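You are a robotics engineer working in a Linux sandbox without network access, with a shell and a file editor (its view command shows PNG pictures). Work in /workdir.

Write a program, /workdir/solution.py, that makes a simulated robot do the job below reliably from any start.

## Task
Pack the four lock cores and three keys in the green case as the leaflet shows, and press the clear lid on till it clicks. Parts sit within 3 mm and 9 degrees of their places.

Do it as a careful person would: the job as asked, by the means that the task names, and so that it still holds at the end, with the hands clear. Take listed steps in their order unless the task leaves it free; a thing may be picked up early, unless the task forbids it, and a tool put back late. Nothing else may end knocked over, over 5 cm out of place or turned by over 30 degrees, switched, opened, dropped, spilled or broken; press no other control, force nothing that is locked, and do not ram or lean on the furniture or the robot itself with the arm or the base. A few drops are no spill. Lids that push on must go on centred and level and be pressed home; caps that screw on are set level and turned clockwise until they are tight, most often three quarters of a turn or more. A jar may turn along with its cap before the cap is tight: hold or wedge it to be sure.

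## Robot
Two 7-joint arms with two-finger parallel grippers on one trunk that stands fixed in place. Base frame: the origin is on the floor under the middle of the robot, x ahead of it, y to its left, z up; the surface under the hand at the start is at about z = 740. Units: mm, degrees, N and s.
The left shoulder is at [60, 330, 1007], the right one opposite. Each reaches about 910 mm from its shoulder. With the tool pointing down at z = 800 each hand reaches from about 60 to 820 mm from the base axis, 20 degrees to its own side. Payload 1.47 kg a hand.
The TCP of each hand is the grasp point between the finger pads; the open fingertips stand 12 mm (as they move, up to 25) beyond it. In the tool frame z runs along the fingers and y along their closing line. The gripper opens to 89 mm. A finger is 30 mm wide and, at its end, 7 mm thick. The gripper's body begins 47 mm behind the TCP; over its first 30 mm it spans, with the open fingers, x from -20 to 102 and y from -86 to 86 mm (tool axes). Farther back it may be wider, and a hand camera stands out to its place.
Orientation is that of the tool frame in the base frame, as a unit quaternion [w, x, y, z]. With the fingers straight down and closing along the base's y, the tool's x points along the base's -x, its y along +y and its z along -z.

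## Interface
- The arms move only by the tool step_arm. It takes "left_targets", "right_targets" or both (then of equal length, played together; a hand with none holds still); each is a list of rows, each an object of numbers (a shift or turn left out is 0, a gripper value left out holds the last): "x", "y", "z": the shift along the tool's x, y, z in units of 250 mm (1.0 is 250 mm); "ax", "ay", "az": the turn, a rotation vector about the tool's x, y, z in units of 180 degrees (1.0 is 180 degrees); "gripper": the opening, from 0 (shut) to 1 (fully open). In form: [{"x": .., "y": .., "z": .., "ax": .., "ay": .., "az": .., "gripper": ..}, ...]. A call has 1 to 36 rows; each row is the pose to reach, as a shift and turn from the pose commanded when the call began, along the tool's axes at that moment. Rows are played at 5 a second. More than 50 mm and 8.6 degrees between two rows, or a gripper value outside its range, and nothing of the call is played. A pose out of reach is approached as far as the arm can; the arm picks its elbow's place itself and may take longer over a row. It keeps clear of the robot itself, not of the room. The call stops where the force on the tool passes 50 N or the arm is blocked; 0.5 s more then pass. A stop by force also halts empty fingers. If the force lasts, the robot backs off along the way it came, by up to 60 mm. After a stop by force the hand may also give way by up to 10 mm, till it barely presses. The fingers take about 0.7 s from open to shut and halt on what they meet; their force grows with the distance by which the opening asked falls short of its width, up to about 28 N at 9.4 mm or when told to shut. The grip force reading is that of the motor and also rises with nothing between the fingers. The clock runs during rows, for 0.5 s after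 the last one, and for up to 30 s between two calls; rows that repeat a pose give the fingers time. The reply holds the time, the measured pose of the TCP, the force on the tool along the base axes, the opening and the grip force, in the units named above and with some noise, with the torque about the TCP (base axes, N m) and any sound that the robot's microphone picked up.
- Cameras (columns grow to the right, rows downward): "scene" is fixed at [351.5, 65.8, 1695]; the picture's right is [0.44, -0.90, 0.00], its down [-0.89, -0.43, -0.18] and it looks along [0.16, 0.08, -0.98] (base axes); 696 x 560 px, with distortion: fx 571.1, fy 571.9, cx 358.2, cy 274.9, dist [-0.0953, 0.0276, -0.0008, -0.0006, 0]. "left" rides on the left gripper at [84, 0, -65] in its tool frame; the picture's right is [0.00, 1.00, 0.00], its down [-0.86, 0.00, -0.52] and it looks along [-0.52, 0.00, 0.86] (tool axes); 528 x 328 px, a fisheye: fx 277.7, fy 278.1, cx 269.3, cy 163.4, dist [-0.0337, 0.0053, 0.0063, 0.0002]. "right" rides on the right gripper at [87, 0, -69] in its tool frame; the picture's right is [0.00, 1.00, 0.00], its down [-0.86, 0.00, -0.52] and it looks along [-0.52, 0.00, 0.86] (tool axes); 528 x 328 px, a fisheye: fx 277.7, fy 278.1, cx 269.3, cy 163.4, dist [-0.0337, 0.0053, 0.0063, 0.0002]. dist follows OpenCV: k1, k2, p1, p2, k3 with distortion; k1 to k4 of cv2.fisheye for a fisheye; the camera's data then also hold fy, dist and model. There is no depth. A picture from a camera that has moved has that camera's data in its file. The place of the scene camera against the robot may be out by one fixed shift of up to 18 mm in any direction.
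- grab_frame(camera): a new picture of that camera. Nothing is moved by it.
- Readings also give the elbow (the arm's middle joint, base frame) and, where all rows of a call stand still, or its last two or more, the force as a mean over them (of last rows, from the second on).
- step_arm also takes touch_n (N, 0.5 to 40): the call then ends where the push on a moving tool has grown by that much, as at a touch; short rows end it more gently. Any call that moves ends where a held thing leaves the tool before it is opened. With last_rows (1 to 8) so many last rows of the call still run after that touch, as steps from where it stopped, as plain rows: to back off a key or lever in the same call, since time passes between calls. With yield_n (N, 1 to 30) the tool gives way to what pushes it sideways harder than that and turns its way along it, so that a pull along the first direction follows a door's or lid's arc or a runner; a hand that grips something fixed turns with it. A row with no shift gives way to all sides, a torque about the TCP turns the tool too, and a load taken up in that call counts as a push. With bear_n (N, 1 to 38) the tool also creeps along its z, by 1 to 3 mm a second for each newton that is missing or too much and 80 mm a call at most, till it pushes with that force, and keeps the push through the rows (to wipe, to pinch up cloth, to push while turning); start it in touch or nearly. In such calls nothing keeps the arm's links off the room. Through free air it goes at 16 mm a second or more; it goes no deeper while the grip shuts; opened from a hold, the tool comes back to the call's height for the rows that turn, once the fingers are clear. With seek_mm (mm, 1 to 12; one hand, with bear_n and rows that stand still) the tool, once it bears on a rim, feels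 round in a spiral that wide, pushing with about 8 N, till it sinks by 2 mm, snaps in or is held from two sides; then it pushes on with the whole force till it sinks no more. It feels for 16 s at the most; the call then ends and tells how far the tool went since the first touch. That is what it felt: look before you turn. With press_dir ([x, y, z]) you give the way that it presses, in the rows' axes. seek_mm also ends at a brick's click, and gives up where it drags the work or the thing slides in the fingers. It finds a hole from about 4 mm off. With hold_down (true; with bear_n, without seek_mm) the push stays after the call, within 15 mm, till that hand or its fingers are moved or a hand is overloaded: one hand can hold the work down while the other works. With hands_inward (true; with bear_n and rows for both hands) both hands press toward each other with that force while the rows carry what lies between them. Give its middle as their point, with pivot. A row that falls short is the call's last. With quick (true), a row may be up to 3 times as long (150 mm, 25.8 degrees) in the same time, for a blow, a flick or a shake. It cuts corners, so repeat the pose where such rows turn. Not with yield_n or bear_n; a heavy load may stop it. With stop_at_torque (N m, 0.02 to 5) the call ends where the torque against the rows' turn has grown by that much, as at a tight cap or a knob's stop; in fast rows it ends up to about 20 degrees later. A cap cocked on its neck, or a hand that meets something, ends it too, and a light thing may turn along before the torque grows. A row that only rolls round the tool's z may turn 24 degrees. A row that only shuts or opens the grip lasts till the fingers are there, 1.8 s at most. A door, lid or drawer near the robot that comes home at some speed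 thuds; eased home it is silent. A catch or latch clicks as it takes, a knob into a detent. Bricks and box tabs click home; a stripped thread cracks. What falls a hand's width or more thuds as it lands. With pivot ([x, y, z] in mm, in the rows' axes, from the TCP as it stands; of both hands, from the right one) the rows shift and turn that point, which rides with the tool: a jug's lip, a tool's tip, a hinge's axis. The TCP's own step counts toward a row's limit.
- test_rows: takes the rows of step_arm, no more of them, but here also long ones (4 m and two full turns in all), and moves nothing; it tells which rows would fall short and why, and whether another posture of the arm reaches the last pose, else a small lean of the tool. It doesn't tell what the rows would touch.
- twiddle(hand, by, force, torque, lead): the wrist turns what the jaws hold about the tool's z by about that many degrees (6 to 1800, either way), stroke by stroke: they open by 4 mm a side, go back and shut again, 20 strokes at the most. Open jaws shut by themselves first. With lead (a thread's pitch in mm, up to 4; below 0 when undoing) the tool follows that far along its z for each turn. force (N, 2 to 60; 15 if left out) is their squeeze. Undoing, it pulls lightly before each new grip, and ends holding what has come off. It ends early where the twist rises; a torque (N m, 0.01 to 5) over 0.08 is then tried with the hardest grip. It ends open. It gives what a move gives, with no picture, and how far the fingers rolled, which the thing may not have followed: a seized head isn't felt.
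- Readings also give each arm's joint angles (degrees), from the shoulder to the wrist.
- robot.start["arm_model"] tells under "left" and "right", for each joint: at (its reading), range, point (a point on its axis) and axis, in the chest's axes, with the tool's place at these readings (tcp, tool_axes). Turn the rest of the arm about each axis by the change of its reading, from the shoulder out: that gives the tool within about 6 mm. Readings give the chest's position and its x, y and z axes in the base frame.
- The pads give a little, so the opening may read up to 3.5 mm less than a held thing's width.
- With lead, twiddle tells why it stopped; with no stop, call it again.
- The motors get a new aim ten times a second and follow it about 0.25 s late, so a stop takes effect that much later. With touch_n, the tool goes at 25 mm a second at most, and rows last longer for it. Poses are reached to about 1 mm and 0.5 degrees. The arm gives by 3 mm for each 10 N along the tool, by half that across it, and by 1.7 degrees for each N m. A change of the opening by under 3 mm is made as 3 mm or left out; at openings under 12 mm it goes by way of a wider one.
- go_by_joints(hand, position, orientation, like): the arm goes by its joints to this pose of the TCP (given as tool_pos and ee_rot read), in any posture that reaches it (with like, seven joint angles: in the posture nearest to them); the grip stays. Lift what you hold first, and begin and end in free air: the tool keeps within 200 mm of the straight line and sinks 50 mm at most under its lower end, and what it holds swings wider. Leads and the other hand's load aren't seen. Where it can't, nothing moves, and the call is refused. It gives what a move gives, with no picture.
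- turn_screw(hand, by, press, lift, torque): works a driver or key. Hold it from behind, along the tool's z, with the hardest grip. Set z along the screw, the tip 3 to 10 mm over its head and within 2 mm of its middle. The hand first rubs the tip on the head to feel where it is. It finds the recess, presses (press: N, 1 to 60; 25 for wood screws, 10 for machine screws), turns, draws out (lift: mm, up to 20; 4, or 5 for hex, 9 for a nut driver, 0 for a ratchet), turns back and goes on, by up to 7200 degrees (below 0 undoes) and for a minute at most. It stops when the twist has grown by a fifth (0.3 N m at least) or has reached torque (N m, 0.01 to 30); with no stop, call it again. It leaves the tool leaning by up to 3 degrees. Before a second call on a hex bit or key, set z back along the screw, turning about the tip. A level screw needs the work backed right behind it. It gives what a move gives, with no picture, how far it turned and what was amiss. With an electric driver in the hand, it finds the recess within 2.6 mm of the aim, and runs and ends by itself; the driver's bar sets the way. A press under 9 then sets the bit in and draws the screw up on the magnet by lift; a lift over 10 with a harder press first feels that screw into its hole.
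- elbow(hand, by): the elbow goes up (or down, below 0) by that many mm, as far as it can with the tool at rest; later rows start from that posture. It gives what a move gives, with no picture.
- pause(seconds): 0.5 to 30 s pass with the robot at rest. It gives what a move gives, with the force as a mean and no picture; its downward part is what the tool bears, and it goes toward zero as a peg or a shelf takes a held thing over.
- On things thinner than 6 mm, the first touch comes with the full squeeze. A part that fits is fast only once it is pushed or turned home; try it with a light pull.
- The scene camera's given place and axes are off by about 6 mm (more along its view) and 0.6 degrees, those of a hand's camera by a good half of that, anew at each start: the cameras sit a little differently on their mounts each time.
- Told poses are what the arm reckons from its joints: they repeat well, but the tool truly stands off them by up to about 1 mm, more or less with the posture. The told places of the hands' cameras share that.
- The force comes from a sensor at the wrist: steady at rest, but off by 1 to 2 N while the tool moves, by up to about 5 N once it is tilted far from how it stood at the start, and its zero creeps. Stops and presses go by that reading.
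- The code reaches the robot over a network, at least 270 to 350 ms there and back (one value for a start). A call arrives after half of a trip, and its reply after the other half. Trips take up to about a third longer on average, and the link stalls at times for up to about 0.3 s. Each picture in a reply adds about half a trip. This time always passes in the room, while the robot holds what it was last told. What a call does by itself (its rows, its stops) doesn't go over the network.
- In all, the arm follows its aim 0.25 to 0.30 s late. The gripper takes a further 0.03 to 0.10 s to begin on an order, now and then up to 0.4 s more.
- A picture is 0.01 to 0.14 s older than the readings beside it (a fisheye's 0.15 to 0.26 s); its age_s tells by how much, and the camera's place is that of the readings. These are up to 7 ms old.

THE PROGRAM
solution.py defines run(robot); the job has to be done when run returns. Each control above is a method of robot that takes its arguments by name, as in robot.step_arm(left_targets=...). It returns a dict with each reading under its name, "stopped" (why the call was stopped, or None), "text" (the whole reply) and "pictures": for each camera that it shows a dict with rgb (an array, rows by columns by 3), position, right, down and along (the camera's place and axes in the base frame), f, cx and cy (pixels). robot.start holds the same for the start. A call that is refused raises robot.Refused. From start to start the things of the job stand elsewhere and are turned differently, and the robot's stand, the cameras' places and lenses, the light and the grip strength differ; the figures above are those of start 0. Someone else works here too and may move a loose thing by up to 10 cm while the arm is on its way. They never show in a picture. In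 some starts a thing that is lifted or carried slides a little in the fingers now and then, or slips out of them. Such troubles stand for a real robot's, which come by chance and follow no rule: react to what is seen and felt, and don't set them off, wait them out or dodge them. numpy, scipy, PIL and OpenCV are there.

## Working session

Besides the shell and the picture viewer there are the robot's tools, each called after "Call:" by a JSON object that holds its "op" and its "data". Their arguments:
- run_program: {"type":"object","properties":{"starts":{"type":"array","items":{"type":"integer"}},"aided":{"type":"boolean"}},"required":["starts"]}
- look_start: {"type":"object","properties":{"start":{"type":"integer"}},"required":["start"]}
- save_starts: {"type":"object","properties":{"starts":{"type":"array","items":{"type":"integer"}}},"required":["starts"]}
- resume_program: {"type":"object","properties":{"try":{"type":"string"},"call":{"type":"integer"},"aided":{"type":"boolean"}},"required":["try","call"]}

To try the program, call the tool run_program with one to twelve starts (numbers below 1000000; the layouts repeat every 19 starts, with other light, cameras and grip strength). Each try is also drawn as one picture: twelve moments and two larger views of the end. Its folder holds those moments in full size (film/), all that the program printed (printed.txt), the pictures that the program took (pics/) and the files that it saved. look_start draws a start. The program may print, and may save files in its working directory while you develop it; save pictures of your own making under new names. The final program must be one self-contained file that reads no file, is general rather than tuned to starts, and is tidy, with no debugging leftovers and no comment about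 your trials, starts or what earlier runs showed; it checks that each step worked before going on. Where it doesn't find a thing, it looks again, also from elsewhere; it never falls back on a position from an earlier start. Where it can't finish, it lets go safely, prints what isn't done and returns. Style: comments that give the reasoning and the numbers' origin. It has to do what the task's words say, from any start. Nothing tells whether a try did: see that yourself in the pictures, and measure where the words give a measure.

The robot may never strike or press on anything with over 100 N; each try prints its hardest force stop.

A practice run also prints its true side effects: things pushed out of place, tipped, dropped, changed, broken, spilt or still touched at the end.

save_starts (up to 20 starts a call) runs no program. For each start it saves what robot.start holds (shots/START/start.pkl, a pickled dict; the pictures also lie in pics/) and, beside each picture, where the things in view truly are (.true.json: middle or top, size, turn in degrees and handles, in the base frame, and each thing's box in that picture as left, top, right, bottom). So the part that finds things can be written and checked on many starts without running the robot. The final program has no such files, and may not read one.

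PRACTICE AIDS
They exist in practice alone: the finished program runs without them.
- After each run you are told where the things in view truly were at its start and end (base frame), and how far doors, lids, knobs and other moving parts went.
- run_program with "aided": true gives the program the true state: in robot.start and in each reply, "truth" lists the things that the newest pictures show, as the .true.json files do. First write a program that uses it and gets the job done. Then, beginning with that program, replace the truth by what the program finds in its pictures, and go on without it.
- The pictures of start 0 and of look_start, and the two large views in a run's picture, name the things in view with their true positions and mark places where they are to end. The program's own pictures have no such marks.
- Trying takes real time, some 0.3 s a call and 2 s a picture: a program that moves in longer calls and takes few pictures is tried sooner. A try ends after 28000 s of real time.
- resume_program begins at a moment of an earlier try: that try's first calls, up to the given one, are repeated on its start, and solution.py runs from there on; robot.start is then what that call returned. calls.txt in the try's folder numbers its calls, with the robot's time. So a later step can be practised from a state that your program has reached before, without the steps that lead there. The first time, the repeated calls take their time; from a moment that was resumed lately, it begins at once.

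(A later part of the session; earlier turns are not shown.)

```bash
cd /workdir/dev; ls -la . old; cat build.sh; cat p1_motion.py
```

```text
.:
total 344
drwxr-xr-x 3 agent agent  4096 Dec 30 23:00 .
drwxr-xr-x 8 agent agent  4096 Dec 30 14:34 ..
-rw-r--r-- 1 agent agent  3252 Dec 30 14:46 ba0.py
-rw-r--r-- 1 agent agent  1761 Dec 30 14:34 base.py
-rw-r--r-- 1 agent agent   228 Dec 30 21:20 build.sh
-rw-r--r-- 1 agent agent   893 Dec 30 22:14 cache_013_start40.pkl
-rw-r--r-- 1 agent agent   893 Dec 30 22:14 cache_013_start42.pkl
-rw-r--r-- 1 agent agent   893 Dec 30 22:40 cache_013_start44.pkl
-rw-r--r-- 1 agent agent   893 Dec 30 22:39 cache_014_start38.pkl
-rw-r--r-- 1 agent agent   893 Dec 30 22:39 cache_014_start40.pkl
-rw-r--r-- 1 agent agent   893 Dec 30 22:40 cache_014_start42.pkl
-rw-r--r-- 1 agent agent   893 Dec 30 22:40 cache_014_start46.pkl
-rw-r--r-- 1 agent agent   893 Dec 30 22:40 cache_014_start51.pkl
-rw-r--r-- 1 agent agent   893 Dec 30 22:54 cache_015_start58.pkl
-rw-r--r-- 1 agent agent   893 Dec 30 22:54 cache_015_start60.pkl
-rw-r--r-- 1 agent agent   893 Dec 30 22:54 cache_015_start66.pkl
-rw-r--r-- 1 agent agent   893 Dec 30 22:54 cache_015_start67.pkl
-rw-r--r-- 1 agent agent   893 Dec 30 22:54 cache_015_start68.pkl
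-rw-r--r-- 1 agent agent   893 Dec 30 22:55 cache_015_start69.pkl
-rw-r--r-- 1 agent agent   893 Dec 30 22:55 cache_015_start71.pkl
-rw-r--r-- 1 agent agent   893 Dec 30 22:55 cache_015_start72.pkl
-rw-r--r-- 1 agent agent   893 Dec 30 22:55 cache_015_start74.pkl
-rw-r--r-- 1 agent agent   893 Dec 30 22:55 cache_015_start75.pkl
-rw-r--r-- 1 agent agent  2559 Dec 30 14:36 cam.py
-rw-r--r-- 1 agent agent  3044 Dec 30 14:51 collect.py
-rw-r--r-- 1 agent agent  2923 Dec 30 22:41 collect2.py
-rw-r--r-- 1 agent agent  1410 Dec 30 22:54 drops.py
-rw-r--r-- 1 agent agent  1704 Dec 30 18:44 ds.py
-rw-r--r-- 1 agent agent  1341 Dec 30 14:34 e1.py
-rw-r--r-- 1 agent agent  2027 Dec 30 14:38 e2.py
-rw-r--r-- 1 agent agent  2245 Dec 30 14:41 e3.py
-rw-r--r-- 1 agent agent   793 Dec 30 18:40 e4.py
-rw-r--r-- 1 agent agent 15082 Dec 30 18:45 fix.pkl
-rw-r--r-- 1 agent agent   676 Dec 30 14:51 lg.py
-rw-r--r-- 1 agent agent   312 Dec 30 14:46 m0.npy
-rw-r--r-- 1 agent agent   925 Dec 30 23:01 o1.txt
-rw-r--r-- 1 agent agent   697 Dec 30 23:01 o2.txt
drwxr-xr-x 2 agent agent  4096 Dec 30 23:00 old
-rw-r--r-- 1 agent agent 10993 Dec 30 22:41 p1_motion.py
-rw-r--r-- 1 agent agent 15775 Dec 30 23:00 p2_vision.py
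-rw-r--r-- 1 agent agent  4992 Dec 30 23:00 p3_find.py
-rw-r--r-- 1 agent agent 13820 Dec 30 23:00 p4_things.py
-rw-r--r-- 1 agent agent  1638 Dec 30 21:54 rec.py
-rw-r--r-- 1 agent agent  1774 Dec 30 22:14 rp.py
-rw-r--r-- 1 agent agent   649 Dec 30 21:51 sh.py
-rw-r--r-- 1 agent agent   614 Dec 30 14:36 sheet.py
-rw-r--r-- 1 agent agent   622 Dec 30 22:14 t_1.py
-rw-r--r-- 1 agent agent   794 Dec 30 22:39 t_2.py
-rw-r--r-- 1 agent agent   757 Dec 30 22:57 t_3.py
-rw-r--r-- 1 agent agent   920 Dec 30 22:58 t_4.py
-rw-r--r-- 1 agent agent   887 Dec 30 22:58 t_5.py
-rw-r--r-- 1 agent agent   541 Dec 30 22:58 t_6.py
-rw-r--r-- 1 agent agent  1158 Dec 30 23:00 t_7.py
-rw-r--r-- 1 agent agent   683 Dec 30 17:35 t_b.py
-rw-r--r-- 1 agent agent   550 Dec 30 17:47 t_c.py
-rw-r--r-- 1 agent agent   581 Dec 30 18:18 t_c2.py
-rw-r--r-- 1 agent agent   952 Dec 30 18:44 t_cal.py
-rw-r--r-- 1 agent agent  3076 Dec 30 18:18 t_cal2.py
-rw-r--r-- 1 agent agent  2508 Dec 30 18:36 t_d.py
-rw-r--r-- 1 agent agent  3454 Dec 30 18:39 t_d2.py
-rw-r--r-- 1 agent agent  1929 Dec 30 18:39 t_d3.py
-rw-r--r-- 1 agent agent  2586 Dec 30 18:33 t_f.py
-rw-r--r-- 1 agent agent  2229 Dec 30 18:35 t_f2.py
-rw-r--r-- 1 agent agent  1947 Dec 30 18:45 t_g.py
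-rw-r--r-- 1 agent agent  2221 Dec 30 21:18 t_h.py
-rw-r--r-- 1 agent agent   600 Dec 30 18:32 t_k.py
-rw-r--r-- 1 agent agent   503 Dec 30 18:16 t_l.py
-rw-r--r-- 1 agent agent   773 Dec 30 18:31 t_ly.py
-rw-r--r-- 1 agent agent   797 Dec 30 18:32 t_m.py
-rw-r--r-- 1 agent agent  1992 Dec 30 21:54 t_p.py
-rw-r--r-- 1 agent agent  1979 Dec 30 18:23 t_s.py
-rw-r--r-- 1 agent agent  1291 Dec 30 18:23 t_s2.py
-rw-r--r-- 1 agent agent   874 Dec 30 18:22 t_s3.py
-rw-r--r-- 1 agent agent   356 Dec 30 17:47 t_v.py

old:
total 112
drwxr-xr-x 2 agent agent  4096 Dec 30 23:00 .
drwxr-xr-x 3 agent agent  4096 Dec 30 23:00 ..
-rw-r--r-- 1 agent agent 10993 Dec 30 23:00 p1_motion.py
-rw-r--r-- 1 agent agent 12931 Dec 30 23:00 p2_vision.py
-rw-r--r-- 1 agent agent  5390 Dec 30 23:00 p3_find.py
-rw-r--r-- 1 agent agent 17380 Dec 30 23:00 p4_things.py
-rw-r--r-- 1 agent agent 23451 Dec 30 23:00 p5_job.py
-rw-r--r-- 1 agent agent 23451 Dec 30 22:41 p5_job_v1.py
cd /workdir/dev; cat p1_motion.py p2_vision.py p3_find.py p4_things.py p5_job.py $1 rec.py > ../solution.py; python3 -m pyflakes ../solution.py 2>/dev/null; python3 -c "import ast;ast.parse(open('/workdir/solution.py').read())"
"""Pack four lock cores and three keys in the green case and press its lid on."""
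import functools
import itertools
from collections import namedtuple

import cv2
import numpy as np
from scipy.optimize import least_squares
from scipy.spatial.transform import Rotation

X, Y, Z = np.eye(3)


class Trouble(Exception):
    """A step did not work; the text says which."""


# ---------------------------------------------------------------- geometry

def turn(axis, degrees):
    return cv2.Rodrigues(np.radians(degrees) * np.asarray(axis, float))[0]


def unit(v):
    v = np.asarray(v, float)
    return v / np.maximum(np.linalg.norm(v, axis=-1, keepdims=True), 1e-9)


def wrap(degrees, period=360):
    return (degrees + period / 2) % period - period / 2


def heading(v):
    return np.degrees(np.arctan2(v[1], v[0]))


def spoke(degrees):
    return np.array([np.cos(np.radians(degrees)), np.sin(np.radians(degrees)), 0])


def corners(low, high):
    return np.array(list(itertools.product(*zip(low, high))), float)


class Pose:
    """A place and an attitude; a @ b is b, given in a's frame, seen from outside."""

    def __init__(self, p=(0, 0, 0), R=np.eye(3)):
        self.p, self.R = np.array(p, float), np.array(R, float)

    def __matmul__(self, other):
        return Pose(self.p + self.R @ other.p, self.R @ other.R)

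    def __call__(self, points):
        return np.asarray(points, float) @ self.R.T + self.p

    def inverse(self):
        return Pose(-self.R.T @ self.p, self.R.T)

    def shifted(self, by):
        return Pose(self.p + by, self.R)

    def toward(self, other, share):
        twist = Rotation.from_matrix(self.R.T @ other.R).as_rotvec()
        return Pose(self.p + share * (other.p - self.p),
                    self.R @ Rotation.from_rotvec(share * twist).as_matrix())

    def gap(self, other):
        """Distance (mm) and angle (degrees) to another pose."""
        return (np.linalg.norm(other.p - self.p),
                np.degrees(Rotation.from_matrix(self.R.T @ other.R).magnitude()))

    @property
    def yaw(self):
        return heading(self.R[:, 0])


def level(p, yaw=0.0):
    return Pose(p, turn(Z, yaw))


FINGERS_DOWN = np.diag([-1.0, 1.0, -1.0])


def attitude(yaw, pitch=0.0, roll=0.0):
    """Tool attitude. At yaw 0 the fingers close along y and the camera is on the robot's
    side; pitch leans the hand about the closing line, above 0 toward its camera."""
    return turn(Z, yaw) @ turn(X, roll) @ turn(Y, -pitch) @ FINGERS_DOWN


def split(R):
    """An attitude as a yaw (degrees) and then a lean (a level rotation vector)."""
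    axis = np.cross(-Z, R[:, 2])
    lean = unit(axis) * np.arctan2(np.linalg.norm(axis), -R[2, 2])
    return heading((Rotation.from_rotvec(-lean).as_matrix() @ R @ FINGERS_DOWN)[:, 0]), lean


# ---------------------------------------------------------------- the arms

FULL_OPENING = 88.8
CAMERA = (85, 0, -67)  # a hand's camera in the tool frame, near enough for planning
REACH = 628  # shoulder to wrist joint; the arm is straight at 649 and is driven to about 638
WRIST_BACK, WRIST_ASIDE = 247, 76  # the wrist joint from the TCP, from the arm model
WRIST_GAP = 25  # the last joint ends about where the camera faces the shoulder: stay this far off


def fingertip(opening):
    """How far the fingertips stand beyond the TCP (they swing on links; found by touch)."""
    return np.interp(opening, [0, 17, 25, 40, 62, 75, 89], [24.8, 25.3, 25.2, 24.3, 20.8, 17.5, 12.3])


def gripper_boxes(opening):
    """The gripper as boxes (low, high) in the tool frame: the body, the camera, the wrist, and
    each finger's end, shank and links (from the data sheet and the hand's own pictures)."""
    tip, half = fingertip(opening), opening / 2
    boxes = [((-20, -52, -150), (38, 52, -50)), ((66, -18, -100), (104, 18, -47)), ((-45, -45, -260), (45, 45, -120))]
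    for near, far, high, low in ((0, 7, 0, 19), (0, 14, 18, 43), (-3, 24, 40, 58), (-3, 46 - half / 10, 56, 100)):
        for side in (-1, 1):
            y0, y1 = sorted((side * (half + near), side * (half + far)))
            boxes.append(((-15, y0, tip - low), (15, y1, tip - high)))
    return boxes


def skin(low, high, spacing):
    """Points all over the surface of a box."""
    axes = [np.linspace(a, b, int(np.ceil((b - a) / spacing)) + 1) for a, b in zip(low, high)]
    points = np.stack(np.meshgrid(*axes), -1).reshape(-1, 3)
    return points[(np.isclose(points, low) | np.isclose(points, high)).any(1)]


@functools.lru_cache(maxsize=None)
def gripper_skin(opening):
    """Closest together on the fingers, which go between things."""
    return np.vstack([skin(*box, spacing) for box, spacing in
                      zip(gripper_boxes(opening), (18, 13, 45, 4, 4, 8, 8, 15, 15, 22, 22))])


# What is learnt of a hand's camera at each start: the error of its told place, and its colour cast.
Mount = namedtuple("Mount", "fix cast")


class Hand:
    """One arm, driven by poses in the base frame."""

    def __init__(self, robot, side):
        self.robot, self.side = robot, side
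        self.sign = 1 if side == "left" else -1
        chest = Pose(robot.start["chest position"], np.array(robot.start["chest axes"]).T)
        self.shoulder = chest(robot.start["arm_model"][side]["point"][0])
        self.heard = ""
        self.read(robot.start)
        self.aim = self.pose
        self.settled = False
        self.mount = Mount(Pose(), np.ones(3))
        self.case = None  # the case's pose as this arm reckons it

    def read(self, reply):
        w, x, y, z = reply[self.side + "_ee_rot"]
        self.pose = Pose(reply[self.side + "_tool_pos"], Rotation.from_quat([x, y, z, w]).as_matrix())
        self.opening = reply[self.side + "_gripper_width"]
        self.squeeze = reply[self.side + "_finger_force"]
        self.force = np.array(reply[self.side + "_force"], float)
        self.joints = reply[self.side + "_joint angles"]
        self.stopped = reply["stopped"]
        self.heard += str(reply.get("heard", ""))

    def stretch(self, pose):
        """Distance from the shoulder to the wrist joint, with that joint on the near side."""
        wrist = pose.p - WRIST_BACK * pose.R[:, 2] - self.shoulder
        along = wrist @ pose.R[:, 2]
        return np.hypot(along, np.linalg.norm(wrist - along * pose.R[:, 2]) - WRIST_ASIDE)

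    def winding(self, pose):
        """The last joint's angle, 0 to 360 from one of its ends to the other."""
        return (split(pose.R)[0] - heading(pose.p - self.shoulder)) % 360

    def reaches(self, pose):
        return self.stretch(pose) < REACH and WRIST_GAP < self.winding(pose) < 360 - WRIST_GAP

    def route(self, start, goal, step, swing):
        """Poses from start to goal, turning the way round that the last joint allows."""
        (yaw0, lean0), (yaw1, lean1) = split(start.R), split(goal.R)
        spin = wrap(yaw1 - yaw0)
        spin += 360 * round((self.winding(goal) - self.winding(start) - spin) / 360)
        angle = np.hypot(spin, np.degrees(np.linalg.norm(lean1 - lean0)))
        count = max(1, int(np.ceil(max(start.gap(goal)[0] / step, angle / swing))))
        return [Pose(start.p + t * (goal.p - start.p),
                     Rotation.from_rotvec(lean0 + t * (lean1 - lean0)).as_matrix() @ attitude(yaw0 + t * spin))
                for t in np.arange(1, count + 1) / count]

    def rows(self, poses, opening=None):
        rows, twist = [], np.zeros(3)
        for pose in poses:
            step = self.aim.inverse() @ pose
            short = Rotation.from_matrix(step.R).as_rotvec() / np.pi
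            # Past half a turn, the rotation vector has to keep growing, not flip over.
            twist = min((short, short - 2 * unit(short)), key=lambda v: np.linalg.norm(v - twist))
            values = np.r_[step.p / 250, twist]
            rows.append(dict(zip(("x", "y", "z", "ax", "ay", "az"), map(float, values))))
            if opening is not None:
                rows[-1]["gripper"] = float(np.clip(opening / FULL_OPENING, 0, 1))
        return rows

    def play(self, poses, opening=None, tolerance=5, **options):
        """Runs through the poses; tells whether the arm got to the last one unstopped."""
        self.settled = False
        for first in range(0, len(poses), 36):
            part = poses[first:first + 36]
            self.read(self.robot.step_arm(**{self.side + "_targets": self.rows(part, opening)}, **options))
            distance, angle = self.pose.gap(part[-1])
            if self.stopped or distance > tolerance or angle > 3:
                self.aim = self.pose
                return False
            self.aim = part[-1]
        return True

    def path(self, start, goals, step=40, swing=7.5):
        poses = [start]
        for goal in goals:
            poses += self.route(poses[-1], goal, step, swing)
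        return poses[1:]

    def can_follow(self, goals):
        """Asks the robot, which also knows its joints' ends, its trunk and the other arm."""
        rows = self.rows(self.path(self.aim, goals, 400, 45)[:36])
        return "fall short" not in self.robot.test_rows(**{self.side + "_targets": rows})["text"]

    def move(self, *goals, step=40):
        if not self.play(self.path(self.aim, goals, step)):
            raise Trouble(f"the {self.side} arm was stopped on its way ({self.stopped})")

    def feel(self, goal, force, step):
        """Goes straight to the goal unless it touches something; tells whether it got there."""
        return self.play(self.path(self.aim, [goal], step), touch_n=force)

    def rest(self):
        """Lets the arm settle. The joints move in steps worth half a millimetre, so the
        record of the commanded pose is drawn only part of the way to each reading."""
        if not self.settled:
            self.read(self.robot.pause(seconds=0.5))
            self.aim = self.aim.toward(self.pose, 1.0 if self.aim.gap(self.pose)[0] > 1.5 else 0.3)
            self.settled = True

    def set_opening(self, opening):
        self.play([self.aim], opening)

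    def reset_posture(self, pose):
        """Goes to the pose by the joints, into the plain posture with the elbow up."""
        x, y, z, w = Rotation.from_matrix(pose.R).as_quat()
        like = [-self.sign * heading(pose.p - self.shoulder), 15, 0, 95, 0, 70,
                self.sign * (self.winding(pose) - 180)]
        self.read(self.robot.go_by_joints(hand=self.side, position=pose.p.tolist(),
                                          orientation=[w, x, y, z], like=[float(a) for a in like]))
        self.aim, self.settled = self.pose, False

    def raise_elbow(self):
        """The elbow drifts sideways over many turns of the hand, which costs reach."""
        if abs(self.joints[2]) > 35:
            self.read(self.robot.elbow(hand=self.side, by=150))

    def look(self):
        self.rest()
        picture = self.robot.grab_frame(camera=self.side)["pictures"][self.side]
        return View(picture, self.mount, self.pose, self.opening)
```

```bash
cd /workdir/dev; cat p2_vision.py; cat p3_find.py
```

```text
# ---------------------------------------------------------------- pictures

class View:
    """One picture and the camera that took it."""

    def __init__(self, picture, mount=Mount(Pose(), np.ones(3)), tool=None, opening=None):
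        axes = np.array([picture["right"], picture["down"], picture["along"]], float).T
        self.told = Pose(picture["position"], Rotation.from_matrix(axes).as_matrix())
        self.camera = self.told @ mount.fix
        self.focal = np.array([picture["f"], picture["fy"]], float)
        self.middle = np.array([picture["cx"], picture["cy"]], float)
        self.dist = np.array(picture["dist"], float)
        self.fisheye = picture["model"] == "fisheye"
        # Each camera has its own brightness: scale the picture by its median.
        rgb = cv2.GaussianBlur(np.asarray(picture["rgb"], np.float32), (0, 0), 0.7)
        self.rgb = rgb * np.float32(110 / max(np.median(rgb), 20) / mount.cast)
        self.maps = {}
        self.free = np.zeros(rgb.shape[:2], np.uint8)
        self.free[3:-3, 3:-3] = 1
        if tool is not None:
            rows, columns = np.indices(self.free.shape)
            self.free[np.hypot(columns - self.middle[0], rows - self.middle[1]) > 282] = 0  # the lens's rim
            self.free[-22:] = 0  # the gripper's body
            for low, high in gripper_boxes(opening)[3:]:
                self.hide(tool(corners(low, high)))

    def hide(self, points, margin=2):
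        """Marks the outline of a solid, given by points on it, as blocking the view."""
        if self.camera.inverse()(points)[:, 2].min() > 5:
            hull = cv2.convexHull(np.round(self.project(points)).astype(np.int32))
            cv2.fillConvexPoly(self.free, hull, 0)
            cv2.polylines(self.free, [hull], True, 0, 2 * margin + 1)

    def project(self, points):
        return self.lens((np.asarray(points, float) - self.camera.p) @ self.camera.R)

    def lens(self, q):
        """The pixels of points given in the camera's own frame."""
        k = self.dist.tolist()
        if self.fisheye:
            r = np.hypot(q[..., 0], q[..., 1]) + 1e-9
            t = np.arctan2(r, q[..., 2])
            s = np.minimum(t * t, 2)
            flat = q[..., :2] * (t * (1 + s * (k[0] + s * (k[1] + s * (k[2] + s * k[3])))) / r)[..., None]
        else:
            x, y = q[..., 0] / q[..., 2], q[..., 1] / q[..., 2]
            s = np.minimum(x * x + y * y, 1)
            g = 1 + s * (k[0] + s * (k[1] + s * k[4]))
            flat = np.stack([x * g + 2 * k[2] * x * y + k[3] * (s + 2 * x * x),
                             y * g + 2 * k[3] * x * y + k[2] * (s + 2 * y * y)], -1)
        return flat * self.focal.astype(q.dtype) + self.middle.astype(q.dtype)

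    def sample(self, pixels, image=None):
        """The picture's values at these pixels, and whether each is in plain sight."""
        shape = pixels.shape[:-1]
        flat = pixels.astype(np.float32).reshape(-1, 2)
        flat = np.resize(flat, (-(-len(flat) // 1000), 1000, 2))  # remap takes no long rows
        count = int(np.prod(shape))
        image = self.rgb if image is None else image
        values = cv2.remap(image, flat, None, cv2.INTER_LINEAR).reshape((-1,) + image.shape[2:])[:count]
        seen = cv2.remap(self.free, flat, None, cv2.INTER_NEAREST).ravel()[:count] > 0
        return values.reshape(shape + image.shape[2:]), seen.reshape(shape)

    def edge_maps(self, slack):
        """edge_strengths of the whole picture, each spread over slack pixels; -1 where it is hidden."""
        if slack not in self.maps:
            disc = cv2.getStructuringElement(cv2.MORPH_ELLIPSE, (2 * slack + 1,) * 2)
            self.maps[slack] = np.array([np.where(self.free, cv2.GaussianBlur(cv2.dilate(strength, disc), (0, 0), 0.4 + slack / 2), -1)
                                         for strength in edge_strengths(np.log(self.rgb + 10))], np.float32)
        return self.maps[slack]

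    def from_above(self, frame, low, high, grain):
        """The picture as a map of the frame's xy plane: rows along x, columns along y."""
        x, y = np.meshgrid(np.arange(low[0], high[0], grain), np.arange(low[1], high[1], grain), indexing="ij")
        return self.sample(self.project(frame(np.stack([x, y, 0 * x], -1))))


def edge_strengths(colour):
    """0 to 1 for edges that run 0, 15, ... 165 degrees from the image's first axis toward its
    second. Faint ones count as much as strong ones: steel is nearly as grey as the table."""
    first, second = (cv2.Sobel(colour, cv2.CV_32F, a, 1 - a) / 8 for a in (0, 1))
    change = [np.sqrt(((first * np.float32(s[0]) + second * np.float32(s[1])) ** 2).mean(-1)) for s in map(spoke, range(90, 270, 15))]
    return [np.clip((change[i] - change[i - 6]) / 0.05, 0, 1) for i in range(12)]


class Edges:
    """Points on a thing's edges, the edges' directions, and for each whether the picture
    is known to darken (1) or brighten (-1) toward the inside of its loop, or neither (0)."""

    def __init__(self, points, along, shade=0):
        self.points, self.along = np.asarray(points, float), np.asarray(along, float)
        self.shade = np.broadcast_to(shade, len(self.points))

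    def __add__(self, other):
        return Edges(np.vstack([self.points, other.points]), np.vstack([self.along, other.along]),
                     np.r_[self.shade, other.shade])

    def __getitem__(self, which):
        return Edges(self.points[which], self.along[which], self.shade[which])

    def placed(self, pose):
        return Edges(pose(self.points), self.along @ pose.R.T, self.shade)


def line(a, b, count, shade=0):
    a, b = np.array(a, float), np.array(b, float)
    return Edges(a + np.outer(np.arange(1, count + 1) / (count + 1), b - a), np.tile(unit(b - a), (count, 1)), shade)


def rectangle(middle, half, counts, shade=0):
    ring = np.array(middle, float) + [(sx * half[0], sy * half[1], 0) for sx, sy in ((1, -1), (1, 1), (-1, 1), (-1, -1))]
    sides = [line(ring[i], ring[(i + 1) % 4], counts[(i + 1) % 2], shade) for i in range(4)]
    return sum(sides[1:], sides[0])


def arc(middle, radius, count, first=0.0, span=360.0, shade=0):
    a = np.radians(first + span * (np.arange(count) + 0.5) / count)
    return Edges(np.array(middle, float) + radius * np.c_[np.cos(a), np.sin(a), 0 * a],
                 np.c_[-np.sin(a), np.cos(a), 0 * a], shade)


class Solid:
    """A convex polygon (anticlockwise) drawn out along its frame's z. It is seen by its outline,
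    and, if it is shiny, also by the edges of its end faces."""

    def __init__(self, ring, low, high, frame=Pose(), shiny=False):
        ring = np.c_[ring, np.zeros(len(ring))]
        sides = np.roll(ring, -1, 0) - ring
        normals = np.vstack([unit(np.cross(sides, Z)), -Z, Z])
        self.normals = normals @ frame.R.T
        self.offsets = (self.normals * frame(np.vstack([ring, low * Z, high * Z]))).sum(1)
        lines, self.faces = [], []
        for i, (a, side) in enumerate(zip(ring, sides)):
            for start, run, other in ((a + low * Z, side, -2), (a + high * Z, side, -1),
                                      (a + low * Z, (high - low) * Z, (i - 1) % len(ring))):
                lines.append(line(start, start + run, max(1, int(np.linalg.norm(run) / 2.5))))
                self.faces += [(i, other)] * len(lines[-1].points)
        self.edges, self.faces = sum(lines[1:], lines[0]).placed(frame), np.array(self.faces)
        self.creases = shiny & (self.faces[:, 1] < 0)

    def seen_from(self, eye):
        first, second = (self.normals @ eye > self.offsets)[self.faces].T
        return self.edges[(first != second) | (first & self.creases)]

    def hides(self, points, eye):
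        """Whether the way from each point to the eye leads through the solid."""
        pace, room = (eye - points) @ self.normals.T + 1e-9, self.offsets - points @ self.normals.T
        enter, leave = np.where(pace < 0, room / pace, 0).max(1), np.where(pace > 0, room / pace, 1).min(1)
        return leave > np.maximum(enter, 0)


def disc(radius):
    return [radius * spoke(a)[:2] for a in range(0, 360, 15)]


def edge_profiles(view, edges, offsets):
    """How sharply the picture changes across each edge point, at these offsets (px) from it."""
    pixels = view.project(edges.points)
    along = unit(view.project(edges.points + 0.3 * edges.along) - pixels)
    across = np.stack([-along[..., 1], along[..., 0]], -1)
    middle = pixels[..., None, :] + offsets[:, None] * across[..., None, :]
    ahead, seen_ahead = view.sample(middle + 0.75 * across[..., None, :])
    behind, seen_behind = view.sample(middle - 0.75 * across[..., None, :])
    change, shade = ahead - behind, edges.shade[:, None]
    sharp = np.where(shade == 0, np.sqrt((change ** 2).mean(-1)), shade * change.mean(-1))
    return pixels, across, sharp, (seen_ahead & seen_behind).all(-1)


def find_edges(view, edges, reach):
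    """The clearest edge within reach (px) of each point: its pixel, its normal, whether it
    was found and whether the point is in sight."""
    offsets = np.arange(-reach - 0.5, reach + 0.6, 0.5)
    pixels, across, sharp, seen = edge_profiles(view, edges, offsets)
    peaks = (sharp[:, 1:-1] >= sharp[:, :-2]) & (sharp[:, 1:-1] > sharp[:, 2:])
    best = (peaks * sharp[:, 1:-1] * (1 - 0.5 * (offsets[1:-1] / reach) ** 2)).argmax(1) + 1
    a, b, c = (sharp[np.arange(len(best)), best + i] for i in (-1, 0, 1))
    offset = offsets[best] + 0.25 * (a - c) / np.minimum(a - 2 * b + c, -1e-6)
    return pixels + offset[:, None] * across, across, seen & (b >= a) & (b > c) & (b > 3), seen


def fit_edges(views, model, start, doubt, reaches=(4, 2.5, 1.5, 1.5)):
    """Adjusts numbers until model(numbers, view) lies on the pictures' edges. doubt is how far
    each may be from start. Returns them, and the share of the points in sight that agree."""
    numbers, start, doubt = np.array(start, float), np.array(start, float), np.array(doubt, float)
    for reach in reaches:
        found = [find_edges(view, model(numbers, view), reach) for view in views]

        def misses(trial):
            return np.concatenate([((view.project(model(trial, view).points) - pixels) * across).sum(1)[good]
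                                   for view, (pixels, across, good, _) in zip(views, found)])

        def residuals(trial):
            miss = misses(trial)
            scale = reach / 4  # misses beyond this count less and less
            return np.r_[np.sign(miss) * scale * np.sqrt(np.log1p((miss / scale) ** 2)), 0.5 * (trial - start) / doubt]

        numbers = least_squares(residuals, numbers, x_scale=doubt, diff_step=None, max_nfev=12).x
    in_sight = sum(seen.sum() for *_, seen in found)
    return numbers, (np.abs(misses(numbers)) < 0.8).sum() / max(in_sight, 15)


# ---------------------------------------------------------------- the kit

# Sizes are in mm, measured in calibrated close-ups. The case's frame has its origin in the
# middle of the foam's top, x from the cores' row to the keys' row, y to the left.
TABLE, BOARD, FOAM = 740.0, 749.0, 776.0  # heights of the tops
HOLES = [np.array([-12.0, y, 0]) for y in (42, 14, -14, -42)]
SLOTS = [np.array([15.0, y, 0]) for y in (38, 0, -38)]  # black, black, brass (by the yellow tag)
CASE_EDGES = sum([arc(hole, 7.3, 16, shade=1) for hole in HOLES]
                 + [rectangle(slot, (1.4, 4), (2, 5), 1) for slot in SLOTS]
                 + [rectangle((21.75, -38, 0), (2.4, 11.2), (2, 8), -1)],
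                 rectangle((0, 0, 0), (26, 59), (10, 20)))
BOARD_HALF, CASE_ON_BOARD = (130, 230), (-50, 0)


def find_board(views):
    """The wooden board's pose, or None. Wood is the one large thing that is much redder
    than it is blue: take the rectangle of the board's size that holds most of it."""
    low, high, grain = np.array([250.0, -650.0]), (1100, 650), 4.0
    size = tuple(int(2 * half / grain) for half in BOARD_HALF[::-1])
    best = 0.4, None
    for yaw in range(-12, 13, 2):
        frame, wood = level((0, 0, BOARD), yaw), 0
        for view in views:
            rgb, seen = view.from_above(frame, low, high, grain)
            warmth = np.log((rgb[..., 0] + 5) / (rgb[..., 2] + 5))
            wood |= seen & (warmth > np.median(warmth[seen]) + 0.15) & (rgb[..., 0] > rgb[..., 1])
        share = cv2.blur(wood.astype(np.float32), size, borderType=cv2.BORDER_CONSTANT)
        if share.max() > best[0]:
            middle = low + grain * np.argwhere(share > share.max() - 0.002).mean(0)
            best = share.max(), frame @ Pose((*middle, 0))
    return best[1]


def spot_case(view, guess, reach=45):
    """A first place for the case: where the picture is darker in the holes and slots than on
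    the foam round them, and the foam darker than the tag."""
    marks = np.array(HOLES + SLOTS + [(21.75, -38, 0)])
    inner = marks[:, None] + np.array([[(0, y, 0) for y in np.linspace(-s, s, 4)] for s in [4.5] * 4 + [2.5] * 3 + [8]])
    around = np.array([[(a, 0, 0), (-a, 0, 0), (0, b, 0), (0, -b, 0)] for a, b in [(10, 10)] * 4 + [(4, 7)] * 3 + [(3.5, 14)]])
    steps = np.arange(-reach, reach + 0.1, 1.0)
    shifts = np.stack([*np.meshgrid(steps, steps), np.zeros((len(steps),) * 2)], -1).reshape(-1, 1, 1, 3)
    grey, best = np.log(view.rgb.mean(2) + 8), (0, None)
    for yaw, height in itertools.product((-3, 0, 3), (-6, 0, 6)):
        frame = guess @ level((0, 0, height), yaw)
        inside, seen = view.sample(view.project(frame(inner + shifts)), grey)
        outside, _ = view.sample(view.project(frame(marks[:, None] + around + shifts)), grey)
        contrast = (np.median(outside, -1) - inside.mean(-1)) * ([1] * 7 + [-1])
        score = (np.clip(contrast, -0.4, 0.4) * seen.all(-1)).mean(-1)
        if score.max() > best[0]:
            best = score.max(), frame @ Pose(shifts[score.argmax(), 0, 0])
    return best[1] if best[0] > 0.2 else None


def fit_case(views, guess, reaches=(4, 2.5, 1.5, 1.5)):
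    """The case's pose, and how well its edges agree with the pictures."""
    numbers, agreement = fit_edges(views, lambda n, _: CASE_EDGES.placed(level(n[:3], n[3])),
                                   [*guess.p, guess.yaw], [3, 3, 1, 1], reaches)
    return level(numbers[:3], numbers[3]), agreement


def calibrate(views, guess):
    """A hand camera's Mount and the case's pose, from views of the case with the hand turned
    this way and that, or None. The told axes are far better than such views could make them."""
    pairs = []
    for view in views:
        spot = spot_case(view, guess)
        if spot is not None:
            case, agreement = fit_case([view], spot, (6, 4, 2.5, 1.5, 1.5))
            if agreement > 0.55:
                pairs.append((view, find_edges(view, CASE_EDGES.placed(case), 1.5), case))
    if len(pairs) < 3:
        return None

    def unpack(n):
        return Pose(n[:3], Rotation.from_rotvec(n[3:6], degrees=True).as_matrix()), level(n[6:9], n[9])

    def residuals(n):
        fix, case = unpack(n)
        misses = [n[:6] / [1, 1, 2, 0.05, 0.05, 0.03], [(n[8] - FOAM) / 0.1]]
        for view, (pixels, across, good, _), _ in pairs:
            view.camera = view.told @ fix
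            miss = ((view.project(case(CASE_EDGES.points)) - pixels) * across).sum(1)[good]
            misses.append(miss / (1 + miss ** 2) ** 0.25)
        return np.concatenate(misses)

    numbers = least_squares(residuals, [0] * 6 + [*pairs[0][2].p, pairs[0][2].yaw]).x
    if np.median(np.abs(residuals(numbers))) > 0.8:
        return None
    fix, case = unpack(numbers)
    grey_strip = case(line((4, -50, 0), (4, 50, 0), 20).points)  # the foam between the rows
    cast = np.median([view.sample(view.project(grey_strip))[0] for view, _, _ in pairs], (0, 1))
    return Mount(fix, cast / cast.mean()), case


# ---------------------------------------------------------------- finding the loose things

class Chart:
    """A level patch of the room, cut into cells, on which the pictures vote. A thing's face
    has its true size and place here, in every picture, if it lies at the chart's height."""

    def __init__(self, middle, half, grain):
        self.frame, self.grain = Pose(middle), grain
        self.half = np.ceil(np.array(half) / grain) * grain
        x, y = np.meshgrid(*(np.arange(-h, h, grain) for h in self.half), indexing="ij")
        self.points = self.frame(np.stack([x, y, 0 * x], -1))

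    def at(self, image, offset):
        """For each cell, the image's value this far (mm) from it."""
        shift = np.float32([[1, 0, offset[1] / self.grain], [0, 1, offset[0] / self.grain]])
        return cv2.warpAffine(image, shift, image.shape[1::-1], flags=cv2.INTER_LINEAR | cv2.WARP_INVERSE_MAP,
                              borderMode=cv2.BORDER_REPLICATE)

    def vote(self, views, judge, margin, slack=1):
        """The mean over the pictures of judge(chart, log colours), a list of score maps. Steep
        looks count most, and a picture may be off by slack cells."""
        total, weights = 0.0, np.zeros(self.points.shape[:2], np.float32)
        for view in views:
            rgb, seen = view.sample(view.project(self.points))
            seen = cv2.erode(seen.astype(np.uint8), np.ones((2 * int(margin / self.grain) + 1,) * 2))
            steepness = unit(view.camera.p - self.points)[..., 2].astype(np.float32)
            weight = seen * (steepness > 0.45) * steepness ** 4
            scores = [cv2.dilate(np.maximum(score, 0), np.ones((2 * slack + 1,) * 2))
                      for score in judge(self, np.log(rgb + 10))]
            total, weights = total + weight * np.array(scores), weights + weight
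        return total / (weights + 0.005)


def face_score(chart, colour):
    """A core's face: an even disc of 17 mm. It mirrors the lamp and is then white, or else is
    as grey as the table and shows its keyway, a dark bar of 8 by 2.5 mm just off the middle."""
    spokes = [spoke(a) for a in np.arange(0, 360, 22.5)]
    inner, outer = (np.array([chart.at(colour, r * s) for s in spokes]) for r in (6.5, 10.5))
    grey, face = colour.mean(2), inner.mean((0, 3))
    rim = np.minimum(np.sqrt(((inner - outer) ** 2).mean(-1)) / 0.08, 1).mean(0)
    uneven = np.sqrt(((inner - inner.mean(0)) ** 2).mean(-1)).mean(0)
    white = np.partition((inner - outer).mean(-1), 1, axis=0)[1]
    bar = np.max([np.minimum(face, np.minimum(chart.at(grey, 5 * s), chart.at(grey, -2.5 * s)) + 0.15)
                  - np.max([chart.at(grey, 1.3 * s + t * np.cross(Z, s)) for t in (-2.7, 0, 2.7)], 0)
                  for s in spokes], 0)
    marks = np.minimum(np.clip(white / 0.3, 0, 1) + np.clip(bar / 0.5, 0, 1), 1)
    warm = (inner[..., 0] - inner[..., 2]).mean(0)
    # Holes are darker than 4.2 (half the picture's median), wood is warmer than 0.25.
    return [0.6 * rim + marks - 5 * uneven - 3 * np.maximum(4.2 - face, 0) - 3 * np.maximum(warm - 0.25, 0)]


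def streak_score(chart, colour, headings):
    """A lying core, for each heading: the lamp makes a bright streak of its whole length
    between dark flanks, which ends with the core."""
    grey, scores = colour[..., 2], []  # in blue, wood and brass are dark
    for along in map(spoke, headings):
        across = 4.7 * np.cross(Z, along)
        ridge = np.minimum(grey - np.maximum(chart.at(grey, across), chart.at(grey, -across)), 0.7)
        stations = [chart.at(ridge, t * along) for t in (-10, -5, 0, 5, 10)]
        beyond = np.maximum(*(chart.at(ridge, t * along) for t in (-18, 18)))
        scores.append(1.5 * (np.min(stations, 0) + np.mean(stations, 0) - np.maximum(beyond, 0)))
    return scores


def peaks(chart, scores, least):
    """(score, place, index of the score map) of the local maxima above least."""
    best = scores.max(0)
    found = np.argwhere((best > least) & (best == cv2.dilate(best, np.ones((7, 7)))))
    return [(best[i, j], chart.points[i, j], scores[:, i, j].argmax()) for i, j in found]


def find_leaflet(views, board):
    """The foot of the leaflet behind the board, where the table gives way to white paper."""
    def brightening(chart, colour):
        return [np.minimum(chart.at(colour, 3 * board.R[:, 0]) - chart.at(colour, -3 * board.R[:, 0]), 0.4).mean(2)]

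    chart = Chart((*board((175, 0, 0))[:2], TABLE), (70, 110), 1.0)
    score, best = chart.vote(views, brightening, 4, 0)[0], (0.2, None)
    for x, yaw in itertools.product(range(142, 210), range(-8, 9)):
        foot = board @ level((x, 0, TABLE - BOARD), yaw)
        cells = (foot(np.outer(np.arange(-90, 91, 10), Y)) - chart.points[0, 0]).round().astype(int)
        value = score[cells[:, 0].clip(0, len(score) - 1), cells[:, 1]].mean()
        if value > best[0]:
            best = value, foot @ Pose((-4, 0, 0))  # the paper's thickness and the blur
    return best[1]
```

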